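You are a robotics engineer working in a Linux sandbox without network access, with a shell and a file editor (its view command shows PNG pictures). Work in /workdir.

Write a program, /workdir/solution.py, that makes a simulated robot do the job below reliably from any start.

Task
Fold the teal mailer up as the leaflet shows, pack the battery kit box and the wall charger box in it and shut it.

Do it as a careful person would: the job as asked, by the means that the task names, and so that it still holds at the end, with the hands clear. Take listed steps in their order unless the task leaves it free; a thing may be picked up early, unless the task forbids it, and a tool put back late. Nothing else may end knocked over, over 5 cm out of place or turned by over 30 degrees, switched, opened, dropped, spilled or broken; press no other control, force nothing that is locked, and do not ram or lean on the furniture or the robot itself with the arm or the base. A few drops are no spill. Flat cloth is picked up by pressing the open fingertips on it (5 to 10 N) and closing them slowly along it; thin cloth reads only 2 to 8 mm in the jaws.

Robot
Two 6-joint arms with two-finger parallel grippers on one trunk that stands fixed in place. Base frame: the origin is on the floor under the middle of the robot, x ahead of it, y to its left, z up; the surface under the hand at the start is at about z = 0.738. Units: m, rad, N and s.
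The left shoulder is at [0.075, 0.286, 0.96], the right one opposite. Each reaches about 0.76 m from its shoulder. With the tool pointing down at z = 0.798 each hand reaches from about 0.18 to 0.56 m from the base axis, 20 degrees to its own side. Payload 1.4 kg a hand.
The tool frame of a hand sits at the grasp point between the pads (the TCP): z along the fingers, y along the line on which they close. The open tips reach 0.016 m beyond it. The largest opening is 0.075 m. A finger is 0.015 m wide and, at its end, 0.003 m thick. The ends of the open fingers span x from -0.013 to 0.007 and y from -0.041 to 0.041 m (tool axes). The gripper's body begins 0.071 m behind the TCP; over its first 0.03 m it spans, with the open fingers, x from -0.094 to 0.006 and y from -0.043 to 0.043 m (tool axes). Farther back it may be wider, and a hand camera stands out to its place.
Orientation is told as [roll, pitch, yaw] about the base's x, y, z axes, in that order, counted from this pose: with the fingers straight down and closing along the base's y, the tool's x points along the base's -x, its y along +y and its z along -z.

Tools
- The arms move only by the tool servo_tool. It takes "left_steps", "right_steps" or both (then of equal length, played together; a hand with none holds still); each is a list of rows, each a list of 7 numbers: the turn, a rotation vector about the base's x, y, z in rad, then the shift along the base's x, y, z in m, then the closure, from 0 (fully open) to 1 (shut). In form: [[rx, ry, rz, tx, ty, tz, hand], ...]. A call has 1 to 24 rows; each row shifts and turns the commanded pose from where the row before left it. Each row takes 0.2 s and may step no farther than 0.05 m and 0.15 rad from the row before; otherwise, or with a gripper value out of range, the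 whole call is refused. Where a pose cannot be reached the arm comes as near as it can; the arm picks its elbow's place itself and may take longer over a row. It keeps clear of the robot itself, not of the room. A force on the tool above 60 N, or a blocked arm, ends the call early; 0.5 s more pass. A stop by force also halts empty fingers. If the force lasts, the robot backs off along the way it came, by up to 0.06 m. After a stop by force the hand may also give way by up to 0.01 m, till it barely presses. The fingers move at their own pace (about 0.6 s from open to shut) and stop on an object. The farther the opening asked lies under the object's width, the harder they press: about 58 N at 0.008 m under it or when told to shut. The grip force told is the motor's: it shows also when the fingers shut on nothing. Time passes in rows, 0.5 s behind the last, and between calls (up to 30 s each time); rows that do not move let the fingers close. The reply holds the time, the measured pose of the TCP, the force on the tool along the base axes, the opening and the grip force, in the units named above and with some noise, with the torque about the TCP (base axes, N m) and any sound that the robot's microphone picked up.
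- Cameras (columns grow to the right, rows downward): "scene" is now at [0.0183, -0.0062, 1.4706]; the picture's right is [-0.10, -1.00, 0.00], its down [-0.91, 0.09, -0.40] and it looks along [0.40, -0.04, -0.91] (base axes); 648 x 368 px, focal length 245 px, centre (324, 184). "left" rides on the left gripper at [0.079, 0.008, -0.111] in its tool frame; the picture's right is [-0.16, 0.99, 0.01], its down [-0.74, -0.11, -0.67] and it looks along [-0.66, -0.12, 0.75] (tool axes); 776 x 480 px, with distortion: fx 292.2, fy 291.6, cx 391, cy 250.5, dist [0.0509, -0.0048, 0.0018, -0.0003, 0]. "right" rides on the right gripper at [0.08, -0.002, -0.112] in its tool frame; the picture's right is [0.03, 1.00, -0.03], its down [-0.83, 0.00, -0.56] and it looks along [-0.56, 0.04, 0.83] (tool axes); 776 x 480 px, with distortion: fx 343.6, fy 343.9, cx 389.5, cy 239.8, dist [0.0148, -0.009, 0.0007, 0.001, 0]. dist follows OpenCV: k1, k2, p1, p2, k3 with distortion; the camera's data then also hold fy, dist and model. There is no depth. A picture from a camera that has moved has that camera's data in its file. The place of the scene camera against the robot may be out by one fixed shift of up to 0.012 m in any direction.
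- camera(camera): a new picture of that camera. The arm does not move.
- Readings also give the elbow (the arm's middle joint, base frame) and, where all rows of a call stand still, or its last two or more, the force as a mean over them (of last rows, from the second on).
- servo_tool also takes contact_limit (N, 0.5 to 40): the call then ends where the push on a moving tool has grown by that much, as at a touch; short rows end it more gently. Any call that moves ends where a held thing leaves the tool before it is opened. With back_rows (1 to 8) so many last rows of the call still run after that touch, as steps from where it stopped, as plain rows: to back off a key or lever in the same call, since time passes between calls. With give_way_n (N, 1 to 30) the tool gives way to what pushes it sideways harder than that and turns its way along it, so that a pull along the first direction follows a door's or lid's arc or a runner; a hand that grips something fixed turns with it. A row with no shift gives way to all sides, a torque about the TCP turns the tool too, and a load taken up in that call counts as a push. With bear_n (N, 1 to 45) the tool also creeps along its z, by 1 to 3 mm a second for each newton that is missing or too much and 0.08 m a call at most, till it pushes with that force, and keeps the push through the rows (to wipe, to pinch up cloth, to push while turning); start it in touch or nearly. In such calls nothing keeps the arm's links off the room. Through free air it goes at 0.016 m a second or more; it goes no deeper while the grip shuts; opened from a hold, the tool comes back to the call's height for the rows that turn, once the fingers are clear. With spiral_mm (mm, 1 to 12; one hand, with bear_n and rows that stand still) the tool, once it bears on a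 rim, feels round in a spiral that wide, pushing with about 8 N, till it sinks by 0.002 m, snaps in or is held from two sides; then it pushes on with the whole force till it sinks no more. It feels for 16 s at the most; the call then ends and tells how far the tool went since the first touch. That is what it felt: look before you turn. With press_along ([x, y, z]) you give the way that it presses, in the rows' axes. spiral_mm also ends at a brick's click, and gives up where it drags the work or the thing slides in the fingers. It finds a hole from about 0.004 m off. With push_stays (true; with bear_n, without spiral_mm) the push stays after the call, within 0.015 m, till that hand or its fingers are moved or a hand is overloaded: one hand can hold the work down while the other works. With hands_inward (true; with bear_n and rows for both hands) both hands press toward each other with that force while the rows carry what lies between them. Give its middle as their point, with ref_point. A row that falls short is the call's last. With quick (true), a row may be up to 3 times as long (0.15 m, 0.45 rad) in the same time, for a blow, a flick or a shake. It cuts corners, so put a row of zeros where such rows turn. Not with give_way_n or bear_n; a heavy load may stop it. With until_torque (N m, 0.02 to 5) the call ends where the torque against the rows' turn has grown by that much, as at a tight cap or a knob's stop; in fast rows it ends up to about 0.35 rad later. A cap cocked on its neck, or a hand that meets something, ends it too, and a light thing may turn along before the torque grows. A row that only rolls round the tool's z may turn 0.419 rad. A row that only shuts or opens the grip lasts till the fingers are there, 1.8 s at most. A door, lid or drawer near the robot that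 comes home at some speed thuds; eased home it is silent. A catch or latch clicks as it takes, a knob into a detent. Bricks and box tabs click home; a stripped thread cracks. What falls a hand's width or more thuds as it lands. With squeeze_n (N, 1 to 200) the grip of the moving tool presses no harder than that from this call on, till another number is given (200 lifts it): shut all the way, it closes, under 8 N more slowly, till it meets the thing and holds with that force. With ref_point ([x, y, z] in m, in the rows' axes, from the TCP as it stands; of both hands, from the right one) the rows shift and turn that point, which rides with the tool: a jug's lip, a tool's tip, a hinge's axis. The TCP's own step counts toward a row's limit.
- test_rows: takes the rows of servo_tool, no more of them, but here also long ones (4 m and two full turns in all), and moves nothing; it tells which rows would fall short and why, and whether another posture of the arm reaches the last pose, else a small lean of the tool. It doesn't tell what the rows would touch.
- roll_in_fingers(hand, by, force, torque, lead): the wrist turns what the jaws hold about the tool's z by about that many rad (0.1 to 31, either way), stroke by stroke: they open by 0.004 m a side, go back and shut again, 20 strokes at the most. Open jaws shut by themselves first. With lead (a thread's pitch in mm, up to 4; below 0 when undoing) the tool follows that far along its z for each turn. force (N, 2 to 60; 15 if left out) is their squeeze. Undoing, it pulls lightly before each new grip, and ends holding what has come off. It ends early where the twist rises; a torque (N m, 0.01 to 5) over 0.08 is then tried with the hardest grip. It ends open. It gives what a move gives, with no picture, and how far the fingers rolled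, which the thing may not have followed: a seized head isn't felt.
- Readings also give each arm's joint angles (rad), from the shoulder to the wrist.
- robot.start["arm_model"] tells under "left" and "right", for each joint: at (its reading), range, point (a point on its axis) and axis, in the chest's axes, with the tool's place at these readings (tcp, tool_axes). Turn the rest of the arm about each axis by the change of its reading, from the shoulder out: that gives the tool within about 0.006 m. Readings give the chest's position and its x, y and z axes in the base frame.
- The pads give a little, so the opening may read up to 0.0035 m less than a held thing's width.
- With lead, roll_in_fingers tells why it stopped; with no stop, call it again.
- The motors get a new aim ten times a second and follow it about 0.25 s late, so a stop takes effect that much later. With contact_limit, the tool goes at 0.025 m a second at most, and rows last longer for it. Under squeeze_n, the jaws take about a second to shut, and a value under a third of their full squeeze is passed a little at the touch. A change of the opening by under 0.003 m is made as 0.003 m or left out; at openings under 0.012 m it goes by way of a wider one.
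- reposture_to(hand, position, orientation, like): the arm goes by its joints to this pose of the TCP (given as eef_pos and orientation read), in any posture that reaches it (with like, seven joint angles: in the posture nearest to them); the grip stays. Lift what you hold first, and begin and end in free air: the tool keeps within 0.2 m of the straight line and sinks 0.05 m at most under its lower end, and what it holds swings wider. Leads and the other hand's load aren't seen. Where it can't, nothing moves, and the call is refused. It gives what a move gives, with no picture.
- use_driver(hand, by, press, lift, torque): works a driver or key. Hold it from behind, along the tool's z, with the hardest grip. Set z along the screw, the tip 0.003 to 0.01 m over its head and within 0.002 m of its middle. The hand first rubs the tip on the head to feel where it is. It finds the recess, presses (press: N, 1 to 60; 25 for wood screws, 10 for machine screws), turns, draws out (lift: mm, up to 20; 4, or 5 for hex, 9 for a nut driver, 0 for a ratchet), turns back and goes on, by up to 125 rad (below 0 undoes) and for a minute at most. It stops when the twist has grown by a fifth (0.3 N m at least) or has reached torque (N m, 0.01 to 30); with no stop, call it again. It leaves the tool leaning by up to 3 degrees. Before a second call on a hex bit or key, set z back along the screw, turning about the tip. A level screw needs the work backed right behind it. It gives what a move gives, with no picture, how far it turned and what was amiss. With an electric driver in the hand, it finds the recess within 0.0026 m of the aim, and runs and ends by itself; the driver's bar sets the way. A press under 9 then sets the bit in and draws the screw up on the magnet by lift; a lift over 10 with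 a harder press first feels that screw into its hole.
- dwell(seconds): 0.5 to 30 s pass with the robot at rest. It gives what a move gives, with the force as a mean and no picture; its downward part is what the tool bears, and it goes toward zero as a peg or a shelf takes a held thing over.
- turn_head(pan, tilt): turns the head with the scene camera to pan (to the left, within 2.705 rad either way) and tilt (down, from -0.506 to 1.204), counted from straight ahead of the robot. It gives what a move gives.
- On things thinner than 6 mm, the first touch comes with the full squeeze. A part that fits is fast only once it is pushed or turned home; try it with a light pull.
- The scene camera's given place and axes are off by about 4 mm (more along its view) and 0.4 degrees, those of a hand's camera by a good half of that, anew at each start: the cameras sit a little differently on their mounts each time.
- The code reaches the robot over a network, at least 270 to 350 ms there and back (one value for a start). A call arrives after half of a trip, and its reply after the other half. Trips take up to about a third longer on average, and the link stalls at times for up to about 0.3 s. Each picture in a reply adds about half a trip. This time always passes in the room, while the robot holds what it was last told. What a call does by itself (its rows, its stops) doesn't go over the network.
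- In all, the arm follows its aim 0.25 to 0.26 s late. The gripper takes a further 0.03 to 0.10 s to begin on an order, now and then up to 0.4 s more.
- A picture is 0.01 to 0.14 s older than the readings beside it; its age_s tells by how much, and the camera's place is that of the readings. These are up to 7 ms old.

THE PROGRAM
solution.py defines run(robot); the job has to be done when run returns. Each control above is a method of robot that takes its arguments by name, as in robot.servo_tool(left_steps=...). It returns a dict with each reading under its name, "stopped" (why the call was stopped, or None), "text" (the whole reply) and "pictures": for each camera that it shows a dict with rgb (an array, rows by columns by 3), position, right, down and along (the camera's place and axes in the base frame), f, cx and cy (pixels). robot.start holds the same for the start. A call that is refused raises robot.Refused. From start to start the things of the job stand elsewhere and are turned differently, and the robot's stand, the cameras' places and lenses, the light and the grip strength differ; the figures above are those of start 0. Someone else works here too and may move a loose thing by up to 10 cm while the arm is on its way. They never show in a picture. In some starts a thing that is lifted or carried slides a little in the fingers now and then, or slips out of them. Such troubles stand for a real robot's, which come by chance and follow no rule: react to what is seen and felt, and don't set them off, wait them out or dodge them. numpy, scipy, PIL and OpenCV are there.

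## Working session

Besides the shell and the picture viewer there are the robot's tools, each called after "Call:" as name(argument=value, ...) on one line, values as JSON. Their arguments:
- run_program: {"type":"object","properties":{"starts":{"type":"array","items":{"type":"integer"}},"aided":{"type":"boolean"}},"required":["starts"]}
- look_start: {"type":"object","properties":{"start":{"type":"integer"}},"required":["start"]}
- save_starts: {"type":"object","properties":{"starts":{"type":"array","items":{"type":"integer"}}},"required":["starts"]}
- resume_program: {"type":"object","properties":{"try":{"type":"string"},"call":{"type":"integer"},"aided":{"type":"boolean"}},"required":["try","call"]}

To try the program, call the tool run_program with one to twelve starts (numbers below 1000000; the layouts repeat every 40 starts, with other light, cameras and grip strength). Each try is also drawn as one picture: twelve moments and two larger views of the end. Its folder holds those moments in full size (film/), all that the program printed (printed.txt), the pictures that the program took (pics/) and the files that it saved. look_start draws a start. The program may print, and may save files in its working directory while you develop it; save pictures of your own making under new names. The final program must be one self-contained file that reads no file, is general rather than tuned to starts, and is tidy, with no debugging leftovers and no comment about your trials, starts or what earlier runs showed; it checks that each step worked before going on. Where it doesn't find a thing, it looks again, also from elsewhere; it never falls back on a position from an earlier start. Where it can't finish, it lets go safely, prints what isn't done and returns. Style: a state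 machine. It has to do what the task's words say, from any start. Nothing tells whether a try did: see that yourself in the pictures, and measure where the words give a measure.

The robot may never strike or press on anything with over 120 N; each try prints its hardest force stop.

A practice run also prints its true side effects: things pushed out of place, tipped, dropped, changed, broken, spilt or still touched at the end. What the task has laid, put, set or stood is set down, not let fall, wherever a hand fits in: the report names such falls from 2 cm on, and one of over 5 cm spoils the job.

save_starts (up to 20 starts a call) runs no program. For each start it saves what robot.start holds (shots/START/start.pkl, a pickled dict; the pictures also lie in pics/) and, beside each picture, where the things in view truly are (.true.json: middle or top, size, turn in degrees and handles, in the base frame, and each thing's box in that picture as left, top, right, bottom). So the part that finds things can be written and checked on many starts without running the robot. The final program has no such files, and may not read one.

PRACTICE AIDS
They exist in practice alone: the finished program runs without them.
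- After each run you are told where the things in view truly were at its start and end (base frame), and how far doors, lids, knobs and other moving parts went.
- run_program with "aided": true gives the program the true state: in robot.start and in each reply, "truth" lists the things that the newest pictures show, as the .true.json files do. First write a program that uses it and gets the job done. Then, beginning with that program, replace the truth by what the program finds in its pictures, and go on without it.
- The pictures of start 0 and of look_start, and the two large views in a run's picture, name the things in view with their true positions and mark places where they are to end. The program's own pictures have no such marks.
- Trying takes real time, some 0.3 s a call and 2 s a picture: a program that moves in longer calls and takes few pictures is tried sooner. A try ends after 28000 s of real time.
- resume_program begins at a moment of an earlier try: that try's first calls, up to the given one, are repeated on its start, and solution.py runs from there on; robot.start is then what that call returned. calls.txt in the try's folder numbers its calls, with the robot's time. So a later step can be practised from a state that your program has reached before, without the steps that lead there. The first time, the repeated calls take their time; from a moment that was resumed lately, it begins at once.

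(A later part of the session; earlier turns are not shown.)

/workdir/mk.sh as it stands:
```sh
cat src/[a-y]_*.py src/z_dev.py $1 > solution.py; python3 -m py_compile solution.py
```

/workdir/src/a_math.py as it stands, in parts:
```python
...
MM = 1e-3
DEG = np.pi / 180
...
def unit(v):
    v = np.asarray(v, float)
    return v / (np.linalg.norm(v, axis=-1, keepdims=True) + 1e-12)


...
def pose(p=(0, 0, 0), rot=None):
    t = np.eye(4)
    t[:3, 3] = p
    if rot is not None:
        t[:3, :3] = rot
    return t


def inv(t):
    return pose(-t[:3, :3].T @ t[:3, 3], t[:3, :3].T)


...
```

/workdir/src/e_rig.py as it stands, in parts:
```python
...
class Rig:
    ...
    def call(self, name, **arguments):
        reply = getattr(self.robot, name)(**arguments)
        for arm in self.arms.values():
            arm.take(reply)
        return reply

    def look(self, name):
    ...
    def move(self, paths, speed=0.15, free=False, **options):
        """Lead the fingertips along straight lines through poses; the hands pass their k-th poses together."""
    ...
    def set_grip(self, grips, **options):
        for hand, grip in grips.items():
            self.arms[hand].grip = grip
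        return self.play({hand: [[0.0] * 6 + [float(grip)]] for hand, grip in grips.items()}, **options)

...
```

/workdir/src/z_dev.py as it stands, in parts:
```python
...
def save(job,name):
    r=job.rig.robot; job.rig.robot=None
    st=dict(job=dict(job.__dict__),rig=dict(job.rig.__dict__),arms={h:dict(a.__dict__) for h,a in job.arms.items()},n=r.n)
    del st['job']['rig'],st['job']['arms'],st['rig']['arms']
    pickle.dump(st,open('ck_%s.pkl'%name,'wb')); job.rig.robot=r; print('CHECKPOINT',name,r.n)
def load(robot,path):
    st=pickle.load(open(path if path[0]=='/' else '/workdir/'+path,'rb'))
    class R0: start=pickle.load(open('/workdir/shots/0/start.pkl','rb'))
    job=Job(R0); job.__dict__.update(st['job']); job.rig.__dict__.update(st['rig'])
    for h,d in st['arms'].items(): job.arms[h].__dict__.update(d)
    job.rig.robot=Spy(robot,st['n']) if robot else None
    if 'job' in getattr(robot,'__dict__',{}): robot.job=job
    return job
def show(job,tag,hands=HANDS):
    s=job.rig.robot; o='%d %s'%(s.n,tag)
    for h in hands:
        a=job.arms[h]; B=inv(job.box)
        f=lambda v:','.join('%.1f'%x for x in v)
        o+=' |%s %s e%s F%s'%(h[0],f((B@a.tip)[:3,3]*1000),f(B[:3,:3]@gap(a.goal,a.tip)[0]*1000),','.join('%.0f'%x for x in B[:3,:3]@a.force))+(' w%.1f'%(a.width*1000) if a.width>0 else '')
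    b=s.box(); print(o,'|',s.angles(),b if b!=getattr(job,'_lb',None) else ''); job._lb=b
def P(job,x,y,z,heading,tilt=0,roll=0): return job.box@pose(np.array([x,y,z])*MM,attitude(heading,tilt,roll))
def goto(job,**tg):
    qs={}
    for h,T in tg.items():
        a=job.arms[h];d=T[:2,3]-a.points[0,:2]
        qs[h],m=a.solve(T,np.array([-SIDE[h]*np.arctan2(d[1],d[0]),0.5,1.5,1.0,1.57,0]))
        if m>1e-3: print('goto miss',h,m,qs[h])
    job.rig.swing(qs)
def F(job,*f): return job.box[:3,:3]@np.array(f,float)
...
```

Call:
resume_program(try="runs/011_start35", call=34, aided=true)

```text
start 35: the program ran to its end; ended at 118 s after 29 calls; force stops 0; side effects: post box is still touched; picture: runs/017_start35/film.png
truly, at the start (base frame, m): teal mailer middle [0.415, 0.032, 0.749], turned -93.0 degrees; battery kit box middle [0.621, -0.221, 0.756], turned -160.0 degrees; teal mailer inside top [0.419, 0.032, 0.75], turned -93.0 degrees; wall charger box middle [0.401, -0.259, 0.761], turned 163.0 degrees; teal mailer right inner wall middle [0.403, -0.186, 0.749], turned to 0.0 degrees (shut 90.0, open 0.0); teal mailer right wall top middle [0.405, -0.148, 0.749], turned to 0.0 degrees (shut 90.0, open 0.0); teal mailer right front ear middle [0.308, -0.097, 0.749], turned to -0.0 degrees (shut 90.0, open 0.0); teal mailer right outer wall middle [0.407, -0.111, 0.749], turned to 0.0 degrees (shut 90.0, open 0.0); yellow cloth middle [0.463, 0.563, 0.766], its own corners [[0.547, 0.576, 0.753], [0.496, 0.514, 0.75], [0.377, 0.542, 0.748], [0.424, 0.676, 0.75]], 29% lying open; teal mailer left inner wall middle [0.428, 0.25, 0.749], turned to 0.0 degrees (shut 90.0, open 0.0); camera module middle [0.485, -0.385, 0.765],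 turned -106.0 degrees; teal mailer left wall top middle [0.426, 0.213, 0.749], turned to 0.0 degrees (shut 90.0, open 0.0); teal mailer left front ear middle [0.324, 0.173, 0.749], turned to -0.0 degrees (shut 90.0, open 0.0); teal mailer right back ear middle [0.507, -0.108, 0.749], turned to 0.0 degrees (shut 90.0, open 0.0); camera module middle [0.472, -0.432, 0.765], turned -106.0 degrees; teal mailer left outer wall middle [0.424, 0.175, 0.749], turned to 0.0 degrees (shut 90.0, open 0.0)
truly, at the end (base frame, m): teal mailer middle [0.416, 0.032, 0.749], turned -93.0 degrees; battery kit box middle [0.621, -0.221, 0.756], turned -160.0 degrees; teal mailer inside top [0.42, 0.032, 0.75], turned -93.0 degrees; wall charger box middle [0.401, -0.259, 0.761], turned 163.0 degrees; teal mailer front wall middle [0.315, 0.038, 0.749], turned to 1.2 degrees (shut 90.0, open 0.0); teal mailer left outer wall middle [0.424, 0.175, 0.749], turned to 0.0 degrees (shut 90.0, open 0.0); teal mailer right front ear middle [0.308, -0.097, 0.749], turned to -0.0 degrees (shut 90.0, open 0.0); teal mailer left back ear middle [0.523, 0.161, 0.749], turned to 0.0 degrees (shut 90.0, open 0.0); teal mailer back wall middle [0.517, 0.026, 0.749], turned to 0.0 degrees (shut 90.0, open 0.0); teal mailer left wall top middle [0.426, 0.213, 0.749], turned to -0.0 degrees (shut 90.0, open 0.0); teal mailer left front ear middle [0.324, 0.172, 0.749], turned to -0.0 degrees (shut 90.0, open 0.0); teal mailer left inner wall middle [0.428, 0.25, 0.749], turned to -0.0 degrees (shut 90.0, open 0.0); teal mailer right outer wall middle [0.408, -0.111, 0.749], turned to -0.0 degrees (shut 90.0, open 0.0); teal mailer right wall top middle [0.405, -0.148, 0.749], turned to -0.0 degrees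 (shut 90.0, open 0.0); teal mailer left lid wing middle [0.624, 0.144, 0.749], turned to 0.0 degrees (shut 90.0, open 0.0); teal mailer lid middle [0.616, 0.021, 0.749], turned to -0.0 degrees (shut 90.0, open 0.0)
truly, parts that move: teal mailer right inner wall turns from 90 (shut) to 0 (open) degrees: 0 at the start, 0 to 0 on the way, -0 at the end; teal mailer right wall top turns from 90 (shut) to 0 (open) degrees: 0 at the start, 0 to 0 on the way, -0 at the end; teal mailer right front ear turns from 90 (shut) to 0 (open) degrees: -0 at the start, -0 to -0 on the way, -0 at the end; teal mailer right outer wall turns from 90 (shut) to 0 (open) degrees: 0 at the start, 0 to 0 on the way, -0 at the end; teal mailer left inner wall turns from 90 (shut) to 0 (open) degrees: 0 at the start, 0 to 0 on the way, -0 at the end; teal mailer left wall top turns from 90 (shut) to 0 (open) degrees: 0 at the start, 0 to 0 on the way, -0 at the end; teal mailer left front ear turns from 90 (shut) to 0 (open) degrees: -0 at the start, -0 to -0 on the way, -0 at the end; teal mailer right back ear turns from 90 (shut) to 0 (open) degrees: 0 at the start, 0 to 0 on the way, 0 at the end
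38 pad down |r -106.7,-43.8,2.4 e-2.8,-3.6,0.3 F1,-2,9 w73.8 |  [0.415, 0.032, 0.749] -93.0 t0
39 closed |r -108.6,-44.4,1.6 e-4.6,-4.2,-0.6 F-1,-1,5 w59.8 |  
40 in |r -106.3,-45.6,1.2 e-0.8,-4.6,-0.2 F-1,-1,4 w60.2 |  
41 in |r -100.4,-45.4,2.0 e5.9,-5.3,0.3 F-3,0,1 w60.2 |  
44 arc 2 |r -100.4,-45.3,2.4 e6.2,-5.3,-2.1 F-0,3,-1 w60.2 |  
45 arc 4 |r -100.9,-45.3,2.5 e5.8,-5.3,-4.4 F-3,0,-2 w60.2 |  
46 arc 6 |r -101.2,-45.0,3.0 e5.3,-5.2,-6.4 F-3,0,-3 w60.2 | F=1 
47 off | F=1 
48 padq down |r -107.1,-43.9,2.3 e-3.2,-3.7,0.1 F0,-2,8 w73.8 | F=1 
49 closed |r -110.1,-44.0,1.2 e-6.2,-3.8,-0.9 F-0,-1,7 w59.8 | F=1 
50 in |r -107.6,-45.3,1.1 e-2.1,-4.3,-0.3 F-0,-1,5 w60.2 | F=1 
51 in |r -100.4,-44.8,2.1 e6.0,-4.7,0.4 F-2,1,-1 w60.2 | F=1 [0.416, 0.032, 0.749] -93.0 t0
54 arc 20 |r -69.5,-36.4,38.2 e32.7,3.7,12.1 F0,1,-1 w59.8 |  
55 off |  
56 pad15 down |r -118.8,-45.7,5.8 e-4.1,-5.7,1.6 F-1,-3,11 w53.9 |  
57 closed |r -119.3,-45.5,4.1 e-4.6,-5.5,-0.0 F-1,-2,8 w39.9 |  
58 in |r -117.0,-46.8,4.3 e-0.1,-6.5,0.7 F-1,0,6 w39.9 |  
59 in |r -111.7,-46.3,5.9 e5.1,-6.2,2.0 F-2,1,-1 w40.3 |  
62 arc 20 |r -85.6,-40.0,37.0 e27.1,0.1,8.8 F0,0,-2 w39.9 | F=1 
63 off | F=1 
CHECKPOINT a 63
```

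```bash
cd /workdir && cat > exp/e8.py <<'E'
def run(robot):
    job=load(robot,'/workdir/runs/011_start35/ck_cal.pkl'); rig=job.rig; p=lambda *a:P(job,*a); f=lambda *a:F(job,*a)
    L,R=job.arms['left'],job.arms['right']; S=rig.robot
    rig.look('scene')
    goto(job,left=p(0,-70,40,-60,25),right=p(0,-255,40,0,10,10))
    rig.move({'left':[p(0,-70,1,-60,25),(p(0,-70,1,-60,25),f(0,-2,-20))]},0.05)
    ang=lambda:S.truth.get('teal mailer right outer wall',{}).get('now',0)
    for name,roll,w,push,steps in (('pad',12,30,7,(2,4,6,10,20,30)),('padq',12,30,10,(10,30)),('side',20,0,7,(10,30))):
        q=lambda y,z,r=roll:p(0,y,z,0,10,r)@pose([0,w/2*MM,0])
        arc=lambda a,r,n=0:(q(-108.4-r*np.cos(a*DEG),r*np.sin(a*DEG)-1),f(0,n*np.cos(a*DEG),-n*np.sin(a*DEG)))
        R.grip=1-(w+14)/75
        rig.move({'right':[q(-248,25),q(-248,-1),(q(-248,-1),f(0,0,-1))]},0.05); show(job,name+' down',['right'])
        rig.set_grip({'right':1-w/75}); show(job,'closed',['right'])
        rig.move({'right':[(q(-249,-1),f(0,push,-2.5))]},0.05); show(job,'in',['right'])
        rig.look('right'); rig.look('scene')
        a0=0
        for a in steps:
            rig.move({'right':[arc(b,140.6,push) for b in np.linspace(a0,a,3)[1:]]},0.04); show(job,'arc %d'%a,['right']); a0=a
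            if a>5 and ang()<a/3 and S.truth: break
        ok=ang()>10
        rig.move({'right':[arc(a0,140),arc(a0,160)]},0.05); show(job,'off',[])
        if ok: break
    save(job,'a')
E
sh mk.sh exp/e8.py; python3 dry.py
```

```text
dry time 48 calls 65
```

Call:
resume_program(try="runs/011_start35", call=34, aided=true)

```text
start 35: the program ran to its end; ended at 118 s after 27 calls; force stops 0; side effects: post box is still touched; picture: runs/018_start35/film.png
truly, at the start (base frame, m): teal mailer middle [0.415, 0.032, 0.749], turned -93.0 degrees; battery kit box middle [0.621, -0.221, 0.756], turned -160.0 degrees; teal mailer inside top [0.419, 0.032, 0.75], turned -93.0 degrees; wall charger box middle [0.401, -0.259, 0.761], turned 163.0 degrees; teal mailer right inner wall middle [0.403, -0.186, 0.749], turned to 0.0 degrees (shut 90.0, open 0.0); teal mailer right wall top middle [0.405, -0.148, 0.749], turned to 0.0 degrees (shut 90.0, open 0.0); teal mailer right front ear middle [0.308, -0.097, 0.749], turned to -0.0 degrees (shut 90.0, open 0.0); teal mailer right outer wall middle [0.407, -0.111, 0.749], turned to 0.0 degrees (shut 90.0, open 0.0); yellow cloth middle [0.463, 0.563, 0.766], its own corners [[0.547, 0.576, 0.753], [0.496, 0.514, 0.75], [0.377, 0.542, 0.748], [0.424, 0.676, 0.75]], 29% lying open; teal mailer left inner wall middle [0.428, 0.25, 0.749], turned to 0.0 degrees (shut 90.0, open 0.0); camera module middle [0.485, -0.385, 0.765], turned -106.0 degrees; teal mailer left wall top middle [0.426, 0.213, 0.749], turned to 0.0 degrees (shut 90.0, open 0.0); teal mailer left front ear middle [0.324, 0.173, 0.749], turned to -0.0 degrees (shut 90.0, open 0.0); teal mailer right back ear middle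 [0.507, -0.108, 0.749], turned to 0.0 degrees (shut 90.0, open 0.0); camera module middle [0.472, -0.432, 0.765], turned -106.0 degrees; teal mailer left outer wall middle [0.424, 0.175, 0.749], turned to 0.0 degrees (shut 90.0, open 0.0)
truly, at the end (base frame, m): teal mailer middle [0.416, 0.032, 0.749], turned -93.0 degrees; battery kit box middle [0.621, -0.221, 0.756], turned -160.0 degrees; teal mailer inside top [0.419, 0.032, 0.75], turned -93.0 degrees; wall charger box middle [0.4, -0.271, 0.761], turned 170.0 degrees; teal mailer right inner wall middle [0.403, -0.186, 0.749], turned to 0.0 degrees (shut 90.0, open 0.0); teal mailer right outer wall middle [0.407, -0.111, 0.749], turned to 0.0 degrees (shut 90.0, open 0.0); teal mailer right wall top middle [0.405, -0.148, 0.749], turned to -0.1 degrees (shut 90.0, open 0.0); teal mailer front wall middle [0.315, 0.038, 0.749], turned to 0.0 degrees (shut 90.0, open 0.0); teal mailer right front ear middle [0.308, -0.097, 0.749], turned to 0.0 degrees (shut 90.0, open 0.0); teal mailer back wall middle [0.517, 0.026, 0.749], turned to 0.0 degrees (shut 90.0, open 0.0); teal mailer right back ear middle [0.507, -0.108, 0.749], turned to 0.0 degrees (shut 90.0, open 0.0); camera module middle [0.485, -0.385, 0.765], turned -106.0 degrees; teal mailer left outer wall middle [0.424, 0.175, 0.749], turned to -0.0 degrees (shut 90.0, open 0.0); teal mailer lid middle [0.616, 0.021, 0.749], turned to -0.0 degrees (shut 90.0, open 0.0); teal mailer right lid wing middle [0.61, -0.102, 0.749], turned to 0.0 degrees (shut 90.0, open 0.0); earpiece middle [0.538, -0.4, 0.765], turned -106.0 degrees
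truly, parts that move: teal mailer right inner wall turns from 90 (shut) to 0 (open) degrees: 0 at the start, 0 to 6.8 on the way, 0 at the end; teal mailer right wall top turns from 90 (shut) to 0 (open) degrees: 0 at the start, -0.1 to 6.9 on the way, -0.1 at the end; teal mailer right front ear turns from 90 (shut) to 0 (open) degrees: -0 at the start, -0 to -0 on the way, 0 at the end; teal mailer right outer wall turns from 90 (shut) to 0 (open) degrees: 0 at the start, 0 to 3 on the way, 0 at the end; teal mailer left inner wall turns from 90 (shut) to 0 (open) degrees: 0 at the start, 0 to 0 on the way, 0 at the end; teal mailer left wall top turns from 90 (shut) to 0 (open) degrees: 0 at the start, 0 to 0 on the way, 0 at the end; teal mailer left front ear turns from 90 (shut) to 0 (open) degrees: -0 at the start, -0 to -0 on the way, -0 at the end; teal mailer right back ear turns from 90 (shut) to 0 (open) degrees: 0 at the start, 0 to 0 on the way, 0 at the end
38 pad down |r -6.0,-230.1,3.4 e-6.0,3.3,1.2 F1,-1,5 w44.1 |  [0.415, 0.032, 0.749] -93.0 t0
39 closed |r -6.3,-234.3,1.4 e-6.3,-1.0,-0.7 F-1,-1,6 w30.4 |  
40 in |r -6.7,-230.6,1.7 e-6.4,2.9,-0.3 F0,-6,4 w30.8 |  
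43 arc 2 |r -7.2,-230.7,2.3 e-6.8,3.7,-4.6 F-1,-5,-3 w30.8 |  
44 arc 4 |r -7.3,-230.7,8.8 e-7.3,3.5,-3.2 F-1,-5,-2 w30.8 | rO=2 rT=1 rI=1 
45 arc 6 |r -7.1,-230.9,13.3 e-7.3,3.2,-3.5 F-1,-5,-2 w30.8 | rO=2 rT=2 rI=2 
46 arc 10 |r -7.1,-229.5,23.5 e-7.1,2.6,-3.1 F-1,-6,-1 w30.8 | rO=3 rT=6 rI=6 
47 off | rI=0 
48 padq down |r -3.0,-233.4,3.1 e-3.0,-0.1,1.0 F0,-1,7 w44.1 | rI=0 
49 closed |r -3.0,-234.4,1.5 e-3.0,-1.1,-0.6 F-0,-1,7 w30.1 |  
50 in |r -3.7,-229.3,1.7 e-3.5,4.4,-0.3 F-1,-8,7 w30.8 |  
53 arc 10 |r -3.9,-228.4,24.1 e-4.3,5.0,-2.5 F-0,-8,-1 w30.8 | rO=3 rT=7 rI=7 
54 off |  
55 side down |r -1.5,-249.2,1.4 e-1.6,-1.0,2.4 F0,0,5 w14.0 |  
56 closed |r 0.3,-247.6,0.8 e0.3,0.5,1.8 F-0,-0,5 |  
57 in |r 0.3,-245.0,1.4 e0.3,4.0,2.4 F-0,-6,6 |  
60 arc 10 |r -3.8,-220.7,29.2 e-3.8,26.3,5.7 F-0,-1,-2 |  [0.416, 0.032, 0.749] -93.0 t0
61 off |  
CHECKPOINT a 61
```

```bash
cd /workdir && cat > exp/e7.py <<'E'
def run(robot):
    job=load(robot,'/workdir/runs/011_start35/ck_cal.pkl'); rig=job.rig; p=lambda *a:P(job,*a); f=lambda *a:F(job,*a)
    L,R=job.arms['left'],job.arms['right']; S=rig.robot
    rig.look('scene')
    H=p(30,60,1,-90,25)
    goto(job,left=p(30,60,40,-90,25),right=p(-142,-40,40,90,25,-15))
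    rig.move({'left':[H,(H,f(0,0,-22))]},0.05)
    ang=lambda:S.truth.get('teal mailer front wall',{}).get('now',0)
    for name,roll,w,push,steps in (('pad',-12,30,12,(5,10,20,30,45,60)),('padq',-12,30,16,(20,45,60))):
        q=lambda x,z,r=roll:p(x,-40,z,90,25,r)@pose([0,-w/2*MM,0])
        arc=lambda a,r,n=0,t=0:(q(-66.4-r*np.cos(a*DEG),r*np.sin(a*DEG)-1,roll+max(0,a-70)*0.5),f(n*np.cos(a*DEG)+t*np.sin(a*DEG),0,-n*np.sin(a*DEG)+t*np.cos(a*DEG)))
        R.grip=1-(w+14)/75
        rig.move({'right':[q(-132,25),q(-132,-1),(q(-132,-1),f(0,0,-1))]},0.05); show(job,name+' down',['right'])
        rig.set_grip({'right':1-w/75}); show(job,'closed',['right'])
        rig.move({'right':[(q(-134,-1),f(5,0,-1)),(q(-134,-1),f(push,0,-2.5))],'left':[(H,f(-3,0,-22)),(H,f(-8,0,-22))]},0.05); show(job,'in')
        a0=0
        for a in steps:
            rig.move({'right':[arc(b,68,push) for b in np.linspace(a0,a,3)[1:]]},0.04); show(job,'arc %d'%a,['right']); a0=a
            if a>15 and ang()<a/3 and S.truth: break
        if ang()>10 or not S.truth: break
        rig.move({'right':[arc(a0,70),arc(a0,85)],'left':[(H,f(0,0,-22))]*2},0.05); show(job,'off',[])
    else: return
    rig.move({'right':[arc(75,68,4),arc(85,55)],'left':[(H,f(0,0,-22))]*2},0.05); show(job,'slide',['right'])
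    rig.move({'right':[arc(60,55),arc(30,55)]},0.05); show(job,'off',[])
    for a in (90,105,120,135):
        rig.move({'right':[arc(b,55) for b in range(45,a+1,15)]},0.06); show(job,'arc %d'%a,['right'])
        rig.move({'right':[arc(90,55),arc(60,55),arc(40,55)]},0.06); show(job,'off',[])
    rig.call('dwell',seconds=15); show(job,'dwell',[])
    save(job,'a')
E
sh mk.sh exp/e7.py; python3 dry.py
```

```text
dry time 48 calls 57!! 55 {'arms': -3}
```

Call:
resume_program(try="runs/011_start35", call=34, aided=true)

```text
start 35: the program ran to its end; ended at 105 s after 15 calls; force stops 0; side effects: post box is still touched; picture: runs/019_start35/film.png
truly, at the start (base frame, m): teal mailer middle [0.415, 0.032, 0.749], turned -93.0 degrees; battery kit box middle [0.621, -0.221, 0.756], turned -160.0 degrees; teal mailer inside top [0.419, 0.032, 0.75], turned -93.0 degrees; wall charger box middle [0.401, -0.259, 0.761], turned 163.0 degrees; teal mailer right inner wall middle [0.403, -0.186, 0.749], turned to 0.0 degrees (shut 90.0, open 0.0); teal mailer right wall top middle [0.405, -0.148, 0.749], turned to 0.0 degrees (shut 90.0, open 0.0); teal mailer right front ear middle [0.308, -0.097, 0.749], turned to -0.0 degrees (shut 90.0, open 0.0); teal mailer right outer wall middle [0.407, -0.111, 0.749], turned to 0.0 degrees (shut 90.0, open 0.0); yellow cloth middle [0.463, 0.563, 0.766], its own corners [[0.547, 0.576, 0.753], [0.496, 0.514, 0.75], [0.377, 0.542, 0.748], [0.424, 0.676, 0.75]], 29% lying open; teal mailer left inner wall middle [0.428, 0.25, 0.749], turned to 0.0 degrees (shut 90.0, open 0.0); camera module middle [0.485, -0.385, 0.765], turned -106.0 degrees; teal mailer left wall top middle [0.426,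 0.213, 0.749], turned to 0.0 degrees (shut 90.0, open 0.0); teal mailer left front ear middle [0.324, 0.173, 0.749], turned to -0.0 degrees (shut 90.0, open 0.0); teal mailer right back ear middle [0.507, -0.108, 0.749], turned to 0.0 degrees (shut 90.0, open 0.0); camera module middle [0.472, -0.432, 0.765], turned -106.0 degrees; teal mailer left outer wall middle [0.424, 0.175, 0.749], turned to 0.0 degrees (shut 90.0, open 0.0)
truly, at the end (base frame, m): teal mailer middle [0.423, 0.03, 0.749], turned -90.0 degrees; battery kit box middle [0.621, -0.221, 0.756], turned -160.0 degrees; teal mailer inside top [0.427, 0.03, 0.75], turned -90.0 degrees; wall charger box middle [0.401, -0.259, 0.761], turned 163.0 degrees; teal mailer front wall middle [0.322, 0.029, 0.749], turned to 0.0 degrees (shut 90.0, open 0.0); teal mailer left outer wall middle [0.422, 0.173, 0.749], turned to 0.0 degrees (shut 90.0, open 0.0); teal mailer left back ear middle [0.521, 0.166, 0.749], turned to 0.0 degrees (shut 90.0, open 0.0); teal mailer back wall middle [0.524, 0.031, 0.749], turned to 0.0 degrees (shut 90.0, open 0.0); teal mailer left wall top middle [0.421, 0.211, 0.749], turned to -0.0 degrees (shut 90.0, open 0.0); teal mailer right front ear middle [0.324, -0.106, 0.749], turned to 0.0 degrees (shut 90.0, open 0.0); teal mailer left front ear middle [0.322, 0.164, 0.749], turned to 0.0 degrees (shut 90.0, open 0.0); teal mailer left inner wall middle [0.421, 0.248, 0.749], turned to -0.0 degrees (shut 90.0, open 0.0); teal mailer right outer wall middle [0.423, -0.113, 0.749], turned to 0.1 degrees (shut 90.0, open 0.0); teal mailer left lid wing middle [0.623, 0.154, 0.749], turned to 0.0 degrees (shut 90.0, open 0.0); teal mailer lid middle [0.623, 0.031, 0.749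], turned to -0.0 degrees (shut 90.0, open 0.0); teal mailer right wall top middle [0.424, -0.151, 0.749], turned to 0.0 degrees (shut 90.0, open 0.0)
truly, parts that move: teal mailer right inner wall turns from 90 (shut) to 0 (open) degrees: 0 at the start, 0 to 0 on the way, 0 at the end; teal mailer right wall top turns from 90 (shut) to 0 (open) degrees: 0 at the start, 0 to 0 on the way, 0 at the end; teal mailer right front ear turns from 90 (shut) to 0 (open) degrees: -0 at the start, -0 to -0 on the way, 0 at the end; teal mailer right outer wall turns from 90 (shut) to 0 (open) degrees: 0 at the start, 0 to 0.1 on the way, 0.1 at the end; teal mailer left inner wall turns from 90 (shut) to 0 (open) degrees: 0 at the start, 0 to 0 on the way, -0 at the end; teal mailer left wall top turns from 90 (shut) to 0 (open) degrees: 0 at the start, 0 to 0 on the way, -0 at the end; teal mailer left front ear turns from 90 (shut) to 0 (open) degrees: -0 at the start, -0 to -0 on the way, 0 at the end; teal mailer right back ear turns from 90 (shut) to 0 (open) degrees: 0 at the start, 0 to 0 on the way, 0 at the end
38 pad down |r -119.1,-43.7,3.4 e-2.1,-3.5,1.2 F-1,-3,9 w44.1 |  [0.415, 0.032, 0.749] -93.0 t0
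39 closed |r -120.8,-43.9,1.9 e-3.8,-3.7,-0.3 F-2,-2,7 w30.1 |  
40 in |l 17.8,65.7,-6.4 e-12.2,5.7,-7.4 F6,1,24 |r -113.6,-45.1,2.7 e5.7,-5.2,0.6 F-8,2,2 w31.1 |  [0.416, 0.032, 0.749] -93.0 t0
41 arc 5 |r -109.9,-48.8,5.3 e10.0,-8.6,-2.5 F-7,-1,-3 w30.8 | F=2 [0.418, 0.031, 0.749] -92.0 t0
42 arc 10 |r -94.1,-49.8,15.3 e25.4,-10.3,1.4 F-2,0,-3 w30.1 | F=1 [0.421, 0.03, 0.749] -90.0 t0
43 arc 20 |r -56.0,-38.5,45.9 e59.4,1.6,20.5 F-0,0,-2 w30.1 | F=1 
44 off | F=1 
45 padq down |r -120.2,-43.7,3.5 e-3.1,-3.5,1.4 F-2,-4,11 w44.1 | F=1 
46 closed |r -122.2,-43.9,2.0 e-5.1,-3.7,-0.2 F-2,-2,8 w30.1 | F=1 
47 in |l 18.8,65.1,-6.1 e-11.2,5.1,-7.1 F6,0,24 |r -38.4,-37.3,40.6 e81.0,2.7,38.4 F1,-0,-2 w30.1 |  [0.423, 0.03, 0.749] -90.0 t0
48 arc 20 |r -36.1,-41.6,55.0 e79.3,-1.5,29.6 F-0,1,-2 w30.1 |  
49 off |
```

```bash
cd /workdir && cat > exp/e8.py <<'E'
def run(robot):
    job=load(robot,'/workdir/runs/011_start35/ck_cal.pkl'); rig=job.rig; p=lambda *a:P(job,*a); f=lambda *a:F(job,*a)
    L,R=job.arms['left'],job.arms['right']; S=rig.robot
    rig.look('scene')
    L.grip=0.0
    H=p(0,40,1,-90,20)
    goto(job,left=p(0,40,40,-90,20),right=p(0,-245,40,0,10,10))
    rig.move({'left':[H,(H,f(0,0,-14))]},0.05)
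    def end(O,T,I,d=0):
        a=np.cumsum([O,T,I])*DEG; l=np.array([68.9,7,64.7-d]); return -108.4-l@np.cos(a),l@np.sin(a)
    w=30
    q=lambda y,z,r=12,w=w:p(0,y,z,0,10,r)@pose([0,w/2*MM,0])
    def arc(O,T,r,n):
        y,z=end(O,T,T); u=unit([-108.4-y,-z]); return q(y,z-1,r),f(0,*(n*u))
    R.grip=1-(w+14)/75
    rig.move({'right':[q(-246,25),q(-246,-1),(q(-246,-1),f(0,0,-1))]},0.05); show(job,'down')
    rig.set_grip({'right':1-w/75}); show(job,'closed',['right'])
    rig.move({'right':[(q(-248,-1),f(0,6,-2.5))]},0.05); show(job,'in')
    for a in ((3,5,15,6),(9,9,28,5),(17,11,42,3)):
        rig.move({'right':arc(*a)},0.05); show(job,'arc',['right'])
    rig.move({'right':arc(17,11,45,0)[0]@pose([0,0.002,0.018])},0.05); show(job,'deep',['right'])
    G=lambda O,T,I,w=0:q(*end(O,T,I,18),90-O-T-I,w)
    for O in (35,50,70,90,110):
        rig.move({'right':[G(o,8,8,w) for o in np.linspace(max(25,O-60),O,4)]},0.08); show(job,'bend',['right'])
        rig.move({'right':[q(*end(o,0,0,22),min(50,90-o),w) for o in np.linspace(O,max(10,O-55),4)]},0.08); show(job,'rel',[])
    rig.call('dwell',seconds=15); show(job,'dwell',[])
    rig.look('scene')
    save(job,'a')
E
sh mk.sh exp/e8.py; python3 dry.py
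```

```text
miss right 0.02903730213778158 [0.7 1.1 0.6 1.5 2.  0.8]
miss right 0.10255709399357917 [0.8 1.3 0.2 1.5 2.  0.8]
miss right 0.11005931397124513 [0.8 1.1 0.6 1.5 2.1 0.8]
miss right 0.05238940354149833 [0.8 1.3 0.2 1.5 2.1 0.9]
miss right 0.11554463351954776 [0.8 1.1 0.6 1.5 2.1 0.9]
miss right 0.06420009134795995 [0.8 1.3 0.2 1.5 2.1 0.9]
miss right 0.012687534802263725 [0.8 1.2 0.4 1.5 2.  0.9]
miss right 0.024818387117245395 [0.8 1.2 0.4 1.5 2.  0.8]
dry time 55 calls 56!! 51 {'arms': -4}
!! REFUSED 53 0.22699714414795008
!! REFUSED 53 0.19188274178596912
!! REFUSED 53 0.16819756569476496
!! REFUSED 53 0.1325061843389234
!! REFUSED 53 0.1320944646701195
!! 53 {'arms': -55}
!! 54 {'arms': -52}
```

Call:
resume_program(try="runs/011_start35", call=34, aided=true)

```text
start 35: the program crashed; ended at 122 s after 19 calls; force stops 0; side effects: post box is still touched; picture: runs/020_start35/film.png
truly, at the start (base frame, m): teal mailer middle [0.415, 0.032, 0.749], turned -93.0 degrees; battery kit box middle [0.621, -0.221, 0.756], turned -160.0 degrees; teal mailer inside top [0.419, 0.032, 0.75], turned -93.0 degrees; wall charger box middle [0.401, -0.259, 0.761], turned 163.0 degrees; teal mailer right inner wall middle [0.403, -0.186, 0.749], turned to 0.0 degrees (shut 90.0, open 0.0); teal mailer right wall top middle [0.405, -0.148, 0.749], turned to 0.0 degrees (shut 90.0, open 0.0); teal mailer right front ear middle [0.308, -0.097, 0.749], turned to -0.0 degrees (shut 90.0, open 0.0); teal mailer right outer wall middle [0.407, -0.111, 0.749], turned to 0.0 degrees (shut 90.0, open 0.0); yellow cloth middle [0.463, 0.563, 0.766], its own corners [[0.547, 0.576, 0.753], [0.496, 0.514, 0.75], [0.377, 0.542, 0.748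], [0.424, 0.676, 0.75]], 29% lying open; teal mailer left inner wall middle [0.428, 0.25, 0.749], turned to 0.0 degrees (shut 90.0, open 0.0); camera module middle [0.485, -0.385, 0.765], turned -106.0 degrees; teal mailer left wall top middle [0.426, 0.213, 0.749], turned to 0.0 degrees (shut 90.0, open 0.0); teal mailer left front ear middle [0.324, 0.173, 0.749], turned to -0.0 degrees (shut 90.0, open 0.0); teal mailer right back ear middle [0.507, -0.108, 0.749], turned to 0.0 degrees (shut 90.0, open 0.0); camera module middle [0.472, -0.432, 0.765], turned -106.0 degrees; teal mailer left outer wall middle [0.424, 0.175, 0.749], turned to 0.0 degrees (shut 90.0, open 0.0)
truly, at the end (base frame, m): teal mailer middle [0.416, 0.032, 0.749], turned -93.0 degrees; battery kit box middle [0.621, -0.221, 0.756], turned -160.0 degrees; teal mailer inside top [0.42, 0.032, 0.75], turned -93.0 degrees; wall charger box middle [0.4, -0.262, 0.761], turned 164.0 degrees; teal mailer right inner wall middle [0.403, -0.186, 0.749], turned to -0.0 degrees (shut 90.0, open 0.0); teal mailer right wall top middle [0.405, -0.148, 0.749], turned to -0.2 degrees (shut 90.0, open 0.0); teal mailer left outer wall middle [0.424, 0.175, 0.749], turned to 0.0 degrees (shut 90.0, open 0.0); teal mailer front wall middle [0.315, 0.038, 0.749], turned to 0.0 degrees (shut 90.0, open 0.0); teal mailer right outer wall middle [0.407, -0.111, 0.749], turned to 0.1 degrees (shut 90.0, open 0.0); teal mailer back wall middle [0.517, 0.026, 0.749], turned to 0.0 degrees (shut 90.0, open 0.0); teal mailer left front ear middle [0.324, 0.173, 0.749], turned to 0.0 degrees (shut 90.0, open 0.0); teal mailer left wall top middle [0.426, 0.213, 0.749], turned to -0.0 degrees (shut 90.0, open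 0.0); teal mailer left back ear middle [0.523, 0.161, 0.749], turned to 0.0 degrees (shut 90.0, open 0.0); teal mailer right front ear middle [0.308, -0.097, 0.749], turned to 0.0 degrees (shut 90.0, open 0.0); teal mailer right back ear middle [0.507, -0.108, 0.749], turned to 0.0 degrees (shut 90.0, open 0.0); teal mailer left inner wall middle [0.428, 0.25, 0.749], turned to -0.0 degrees (shut 90.0, open 0.0)
truly, parts that move: teal mailer right inner wall turns from 90 (shut) to 0 (open) degrees: 0 at the start, 0 to 3.4 on the way, -0 at the end; teal mailer right wall top turns from 90 (shut) to 0 (open) degrees: 0 at the start, -0.2 to 3.7 on the way, -0.2 at the end; teal mailer right front ear turns from 90 (shut) to 0 (open) degrees: -0 at the start, -0 to -0 on the way, 0 at the end; teal mailer right outer wall turns from 90 (shut) to 0 (open) degrees: 0 at the start, 0 to 3.8 on the way, 0.1 at the end; teal mailer left inner wall turns from 90 (shut) to 0 (open) degrees: 0 at the start, 0 to 0 on the way, -0 at the end; teal mailer left wall top turns from 90 (shut) to 0 (open) degrees: 0 at the start, 0 to 0 on the way, -0 at the end; teal mailer left front ear turns from 90 (shut) to 0 (open) degrees: -0 at the start, -0 to -0 on the way, 0 at the end; teal mailer right back ear turns from 90 (shut) to 0 (open) degrees: 0 at the start, 0 to 0 on the way, 0 at the end
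38 down |l -3.6,42.8,-0.4 e-3.6,2.8,-1.4 F-2,0,18 w74.5 |r 0.4,-228.9,3.6 e0.4,2.4,1.5 F1,-2,5 w44.4 |  [0.415, 0.032, 0.749] -93.0 t0
39 closed |r -0.0,-234.1,1.7 e-0.0,-2.8,-0.5 F0,-2,5 w30.4 |  
40 in |l -3.5,42.9,-0.4 e-3.5,2.9,-1.4 F-2,1,18 w74.5 |r -0.6,-230.4,1.9 e-0.5,2.7,-0.1 F-1,-4,2 w30.8 |  
41 arc |r -1.2,-229.7,20.2 e-0.9,3.0,-1.7 F-0,-4,-2 w30.8 | rO=4 rT=4 rI=3 
42 arc |r -3.8,-218.7,48.3 e-3.8,8.8,-0.0 F3,0,-2 w30.4 |  
43 arc |r -3.7,-215.9,72.2 e-4.0,3.7,-1.6 F1,1,1 w30.4 |  
44 deep |r 0.7,-206.6,60.8 e-2.4,-0.4,-1.9 F-0,-0,1 w30.4 |  [0.416, 0.032, 0.749] -93.0 t0
45 bend |r 1.0,-186.7,88.9 e1.0,1.0,-1.1 F0,-0,-2 w30.4 |  
46 rel |  
47 bend |r 2.6,-161.2,109.5 e2.5,0.4,1.6 F-3,-1,-1 w30.4 |  
48 rel |  
49 bend |r 3.2,-120.4,120.1 e3.2,1.3,0.8 F-4,-2,0 w30.4 |  
50 rel |  
51 bend |r 1.3,-80.9,117.7 e1.3,-0.8,1.1 F-4,-5,-2 w30.4 |  
52 rel |  
miss right 0.02903730213778158 [0.7 1.1 0.6 1.5 2.  0.8]
miss right 0.10255709399357917 [0.8 1.3 0.2 1.5 2.  0.8]
miss right 0.11005931397124513 [0.8 1.1 0.6 1.5 2.1 0.8]
miss right 0.05238940354149833 [0.8 1.3 0.2 1.5 2.1 0.9]
miss right 0.11554463351954776 [0.8 1.1 0.6 1.5 2.1 0.9]
miss right 0.06420009134795995 [0.8 1.3 0.2 1.5 2.1 0.9]
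Traceback (most recent call last):
  File "solution.py", line 685, in run
    rig.move({'right':[G(o,8,8,w) for o in np.linspace(max(25,O-60),O,4)]},0.08); show(job,'bend',['right'])
    ~~~~~~~~^^^^^^^^^^^^^^^^^^^^^^^^^^^^^^^^^^^^^^^^^^^^^^^^^^^^^^^^^^^^^^^^^^^^
  File "solution.py", line 493, in move
    reply = self.play(rows, **options)
  File "solution.py", line 460, in play
    reply = self.call("servo_tool", **steps, **options)
  File "solution.py", line 440, in call
    reply = getattr(self.robot, name)(**arguments)
  File "solution.py", line 621, in g
    s.n+=1; r=f(**k); s.note(r); s.last=r
              ~^^^^^
Refused: row 15 steps farther than a row can; nothing moved
```

```bash
cd /workdir && cat > exp/e8.py <<'E'
def run(robot):
    job=load(robot,'/workdir/runs/011_start35/ck_cal.pkl'); rig=job.rig; p=lambda *a:P(job,*a); f=lambda *a:F(job,*a)
    L,R=job.arms['left'],job.arms['right']; S=rig.robot
    rig.look('scene')
    L.grip=0.0
    H=p(0,40,1,-90,20)
    goto(job,left=p(0,40,40,-90,20),right=p(0,-245,40,0,10,10))
    rig.move({'left':[H,(H,f(0,0,-14))]},0.05)
    def end(O,T,I,d=0):
        a=np.cumsum([O,T,I])*DEG; l=np.array([68.9,7,64.7-d]); return -108.4-l@np.cos(a),l@np.sin(a)
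    ang=lambda:[S.truth.get('teal mailer right '+n,{}).get('now',0) for n in ('outer wall','wall top','inner wall')]
    for tilt,roll,w,down,push in ((10,12,30,3,7),(0,6,60,3,7),(0,6,60,15,7),(25,6,60,15,7),(-15,6,60,15,7)):
        q=lambda y,z:p(0,y,z,0,tilt,roll)@pose([0,w/2*MM,0])
        def arc(O,T,n):
            y,z=end(O,T,T); u=unit([-108.4-y,-z]); return q(y+2,z-1),f(0,*(n*u))
        R.grip=1-(w+14)/75
        rig.move({'right':[q(-246,25),q(-246,-1),(q(-246,-1),f(0,0,-1))]},0.08)
        rig.set_grip({'right':1-(w+6)/75})
        rig.move({'right':[(q(-247,-1),f(0,push,-down))]},0.05)
        rig.set_grip({'right':1-w/75}); show(job,'in %s'%((tilt,roll,w,down,push),),['right'])
        z0=(inv(job.box)@R.tip)[2,3]*1000
        o=''
        for a in ((4,5,push),None,None,None,(6,10,push),None,None,None):
            if a: rig.move({'right':arc(*a)},0.05)
            else: rig.call('dwell',seconds=1.5)
            z=(inv(job.box)@R.tip)[2,3]*1000
            o+=' %.1f'%(z-z0-end(*ang())[1])+('%s'%ang() if a else '')
            if sum(ang())<2: break
        print('   slip',o)
        rig.move({'right':[arc(6,10,0),q(-258,35)]},0.08)
    save(job,'a')
E
sh mk.sh exp/e8.py; python3 dry.py
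```

```text
dry time 61 calls 67
```

Call:
resume_program(try="runs/011_start35", call=34, aided=true)

```text
start 35: the program ran to its end; ended at 218 s after 68 calls; force stops 0; side effects: post box is still touched; picture: runs/021_start35/film.png
truly, at the start (base frame, m): teal mailer middle [0.415, 0.032, 0.749], turned -93.0 degrees; battery kit box middle [0.621, -0.221, 0.756], turned -160.0 degrees; teal mailer inside top [0.419, 0.032, 0.75], turned -93.0 degrees; wall charger box middle [0.401, -0.259, 0.761], turned 163.0 degrees; teal mailer right inner wall middle [0.403, -0.186, 0.749], turned to 0.0 degrees (shut 90.0, open 0.0); teal mailer right wall top middle [0.405, -0.148, 0.749], turned to 0.0 degrees (shut 90.0, open 0.0); teal mailer right front ear middle [0.308, -0.097, 0.749], turned to -0.0 degrees (shut 90.0, open 0.0); teal mailer right outer wall middle [0.407, -0.111, 0.749], turned to 0.0 degrees (shut 90.0, open 0.0); yellow cloth middle [0.463, 0.563, 0.766], its own corners [[0.547, 0.576, 0.753], [0.496, 0.514, 0.75], [0.377, 0.542, 0.748], [0.424, 0.676, 0.75]], 29% lying open; teal mailer left inner wall middle [0.428, 0.25, 0.749], turned to 0.0 degrees (shut 90.0, open 0.0); camera module middle [0.485, -0.385, 0.765], turned -106.0 degrees; teal mailer left wall top middle [0.426, 0.213, 0.749], turned to 0.0 degrees (shut 90.0, open 0.0); teal mailer left front ear middle [0.324, 0.173, 0.749], turned to -0.0 degrees (shut 90.0, open 0.0); teal mailer right back ear middle [0.507, -0.108, 0.749], turned to 0.0 degrees (shut 90.0, open 0.0); camera module middle [0.472, -0.432, 0.765], turned -106.0 degrees; teal mailer left outer wall middle [0.424, 0.175, 0.749], turned to 0.0 degrees (shut 90.0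, open 0.0)
truly, at the end (base frame, m): teal mailer middle [0.416, 0.034, 0.749], turned -93.0 degrees; battery kit box middle [0.621, -0.221, 0.756], turned -160.0 degrees; teal mailer inside top [0.42, 0.034, 0.75], turned -93.0 degrees; wall charger box middle [0.4, -0.265, 0.761], turned 166.0 degrees; teal mailer right inner wall middle [0.403, -0.184, 0.749], turned to -0.2 degrees (shut 90.0, open 0.0); teal mailer right wall top middle [0.406, -0.147, 0.749], turned to -0.3 degrees (shut 90.0, open 0.0); teal mailer left outer wall middle [0.424, 0.177, 0.749], turned to 0.0 degrees (shut 90.0, open 0.0); teal mailer right outer wall middle [0.408, -0.109, 0.749], turned to 0.2 degrees (shut 90.0, open 0.0); teal mailer front wall middle [0.316, 0.04, 0.749], turned to 0.0 degrees (shut 90.0, open 0.0); teal mailer back wall middle [0.517, 0.028, 0.749], turned to 0.0 degrees (shut 90.0, open 0.0); teal mailer left front ear middle [0.324, 0.175, 0.749], turned to 0.0 degrees (shut 90.0, open 0.0); teal mailer left wall top middle [0.427, 0.215, 0.749], turned to -0.0 degrees (shut 90.0, open 0.0); teal mailer left back ear middle [0.524, 0.163, 0.749], turned to 0.0 degrees (shut 90.0, open 0.0); teal mailer right back ear middle [0.508, -0.107, 0.749], turned to 0.0 degrees (shut 90.0, open 0.0); teal mailer right front ear middle [0.309, -0.095, 0.749], turned to 0.0 degrees (shut 90.0, open 0.0); teal mailer left inner wall middle [0.429, 0.252, 0.749], turned to -0.0 degrees (shut 90.0, open 0.0)
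truly, parts that move: teal mailer right inner wall turns from 90 (shut) to 0 (open) degrees: 0 at the start, -0.3 to 12 on the way, -0.2 at the end; teal mailer right wall top turns from 90 (shut) to 0 (open) degrees: 0 at the start, -0.3 to 12.3 on the way, -0.3 at the end; teal mailer right front ear turns from 90 (shut) to 0 (open) degrees: -0 at the start, -0 to -0 on the way, 0 at the end; teal mailer right outer wall turns from 90 (shut) to 0 (open) degrees: 0 at the start, 0 to 4.2 on the way, 0.2 at the end; teal mailer left inner wall turns from 90 (shut) to 0 (open) degrees: 0 at the start, 0 to 0 on the way, -0 at the end; teal mailer left wall top turns from 90 (shut) to 0 (open) degrees: 0 at the start, 0 to 0 on the way, -0 at the end; teal mailer left front ear turns from 90 (shut) to 0 (open) degrees: -0 at the start, -0 to -0 on the way, 0 at the end; teal mailer right back ear turns from 90 (shut) to 0 (open) degrees: 0 at the start, 0 to 0 on the way, 0 at the end
41 in (10, 12, 30, 3, 7) |r -1.5,-229.7,1.9 e-1.2,1.7,-0.1 F-1,-6,5 w30.4 |  [0.416, 0.033, 0.749] -93.0 t0
   slip  0.0[3.0, 5.5, 5.2] -0.1 -0.1 -0.1 0.2[3.8, 11.8, 11.5] 0.4 0.4 0.4
54 in (0, 6, 60, 3, 7) |r -1.5,-213.7,0.6 e-1.1,2.7,-1.4 F-0,-5,4 w60.2 |  [0.416, 0.034, 0.749] -93.0 t0
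   slip  -0.1[3.1, 6.4, 6.1] 0.0 0.0 0.0 0.3[3.9, 11.7, 11.4] 0.3 0.3 0.3
67 in (0, 6, 60, 15, 7) |r -0.2,-217.1,-1.1 e-0.2,-0.1,-3.2 F0,-4,14 w59.8 |  
   slip  1.7[3.8, 5.2, 4.9] 1.8 1.8 1.8 2.2[4.2, 11.8, 11.4] 2.2 2.2 2.2
80 in (25, 6, 60, 15, 7) |r -7.1,-217.2,1.0 e-7.1,0.0,-1.0 F-1,-4,17 w59.8 |  
   slip  1.7[2.7, 4.5, 4.3] 1.7 1.7 1.8 2.1[2.7, 10.4, 10.1] 2.1 2.1 2.1
93 in (-15, 6, 60, 15, 7) |r 1.1,-215.8,0.3 e1.1,1.4,-1.8 F-0,-5,15 w60.2 |  
   slip  1.9[2.9, 5.6, 5.3] 1.9 1.9 1.9 2.2[3.1, 12.2, 11.9] 2.3 2.3 2.3
CHECKPOINT a 102
```

```bash
cd /workdir && cat > exp/e8.py <<'E'
def run(robot):
    job=load(robot,'/workdir/runs/011_start35/ck_cal.pkl'); rig=job.rig; p=lambda *a:P(job,*a); f=lambda *a:F(job,*a)
    L,R=job.arms['left'],job.arms['right']; S=rig.robot
    rig.look('scene')
    L.grip=0.0
    H=p(0,60,1,-90,20)
    goto(job,left=p(0,60,40,-90,20),right=p(0,-245,40,0,10,10))
    rig.move({'left':[H,(H,f(0,0,-14))]},0.05)
    def end(O,T,I,d=0):
        a=np.cumsum([O,T,I])*DEG; l=np.array([68.9,7,64.7-d]); return -108.4-l@np.cos(a),l@np.sin(a)
    w=40
    q=lambda y,z,r=10,w=w:p(0,y,z,0,10,r)@pose([0,w/2*MM,0])
    def arc(O,T,n):
        y,z=end(O,T,T); a=(O+1.6*T)*DEG; return q(y+2,z-1),f(0,n*np.cos(a),-n*np.sin(a))
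    R.grip=1-(w+14)/75
    rig.move({'right':[q(-246,25),q(-246,-1),(q(-246,-1),f(0,0,-1))]},0.08)
    rig.set_grip({'right':1-(w+6)/75})
    rig.move({'right':[(q(-247,-1),f(0,8,-5))]},0.05)
    rig.set_grip({'right':1-w/75}); show(job,'in',['right'])
    for a in ((3,5,8),(4,12,8),(4,20,8),(4,28,8),(4,36,7)):
        rig.move({'right':arc(*a)},0.05); show(job,'arc',['right'])
    rig.move({'right':[arc(4,40,0),q(*end(4,42,42,15))]},0.05); show(job,'deep',['right'])
    save(job,'a')
    rel=lambda a0,a1:[q(*end(0,t,t,15),max(10,min(50,75-2*t))) for t in np.linspace(a0,a1,5)]
    rig.move({'right':rel(42,15)},0.08); show(job,'rel',['right'])
    rig.move({'right':rel(15,60)},0.08); show(job,'bend',['right'])
    rig.move({'right':rel(60,20)},0.08); show(job,'rel',['right'])
    rig.move({'right':[q(*end(O,30,30,15),max(-35,min(10,30-O))) for O in (0,15,30,45,60)]},0.08); show(job,'bend',['right'])
    rig.move({'right':[q(*end(O,30,30,15),max(-35,min(10,30-O))) for O in (45,30,15,0)]+rel(30,20)},0.08); show(job,'rel',['right'])
    rig.call('dwell',seconds=15); show(job,'dwell',[])
    rig.look('scene')
E
sh mk.sh exp/e8.py; python3 dry.py
```

```text
miss right 0.014488257227364104 [0.7 1.  0.8 1.5 2.  0.8]
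miss right 0.03547598220000238 [0.7 1.1 0.7 1.5 2.1 0.8]
miss right 0.04447382842732927 [0.7 1.1 0.7 1.5 2.1 0.8]
dry time 41 calls 54!! 51 {'arms': -14}
!! 52 {'arms': -4}
```

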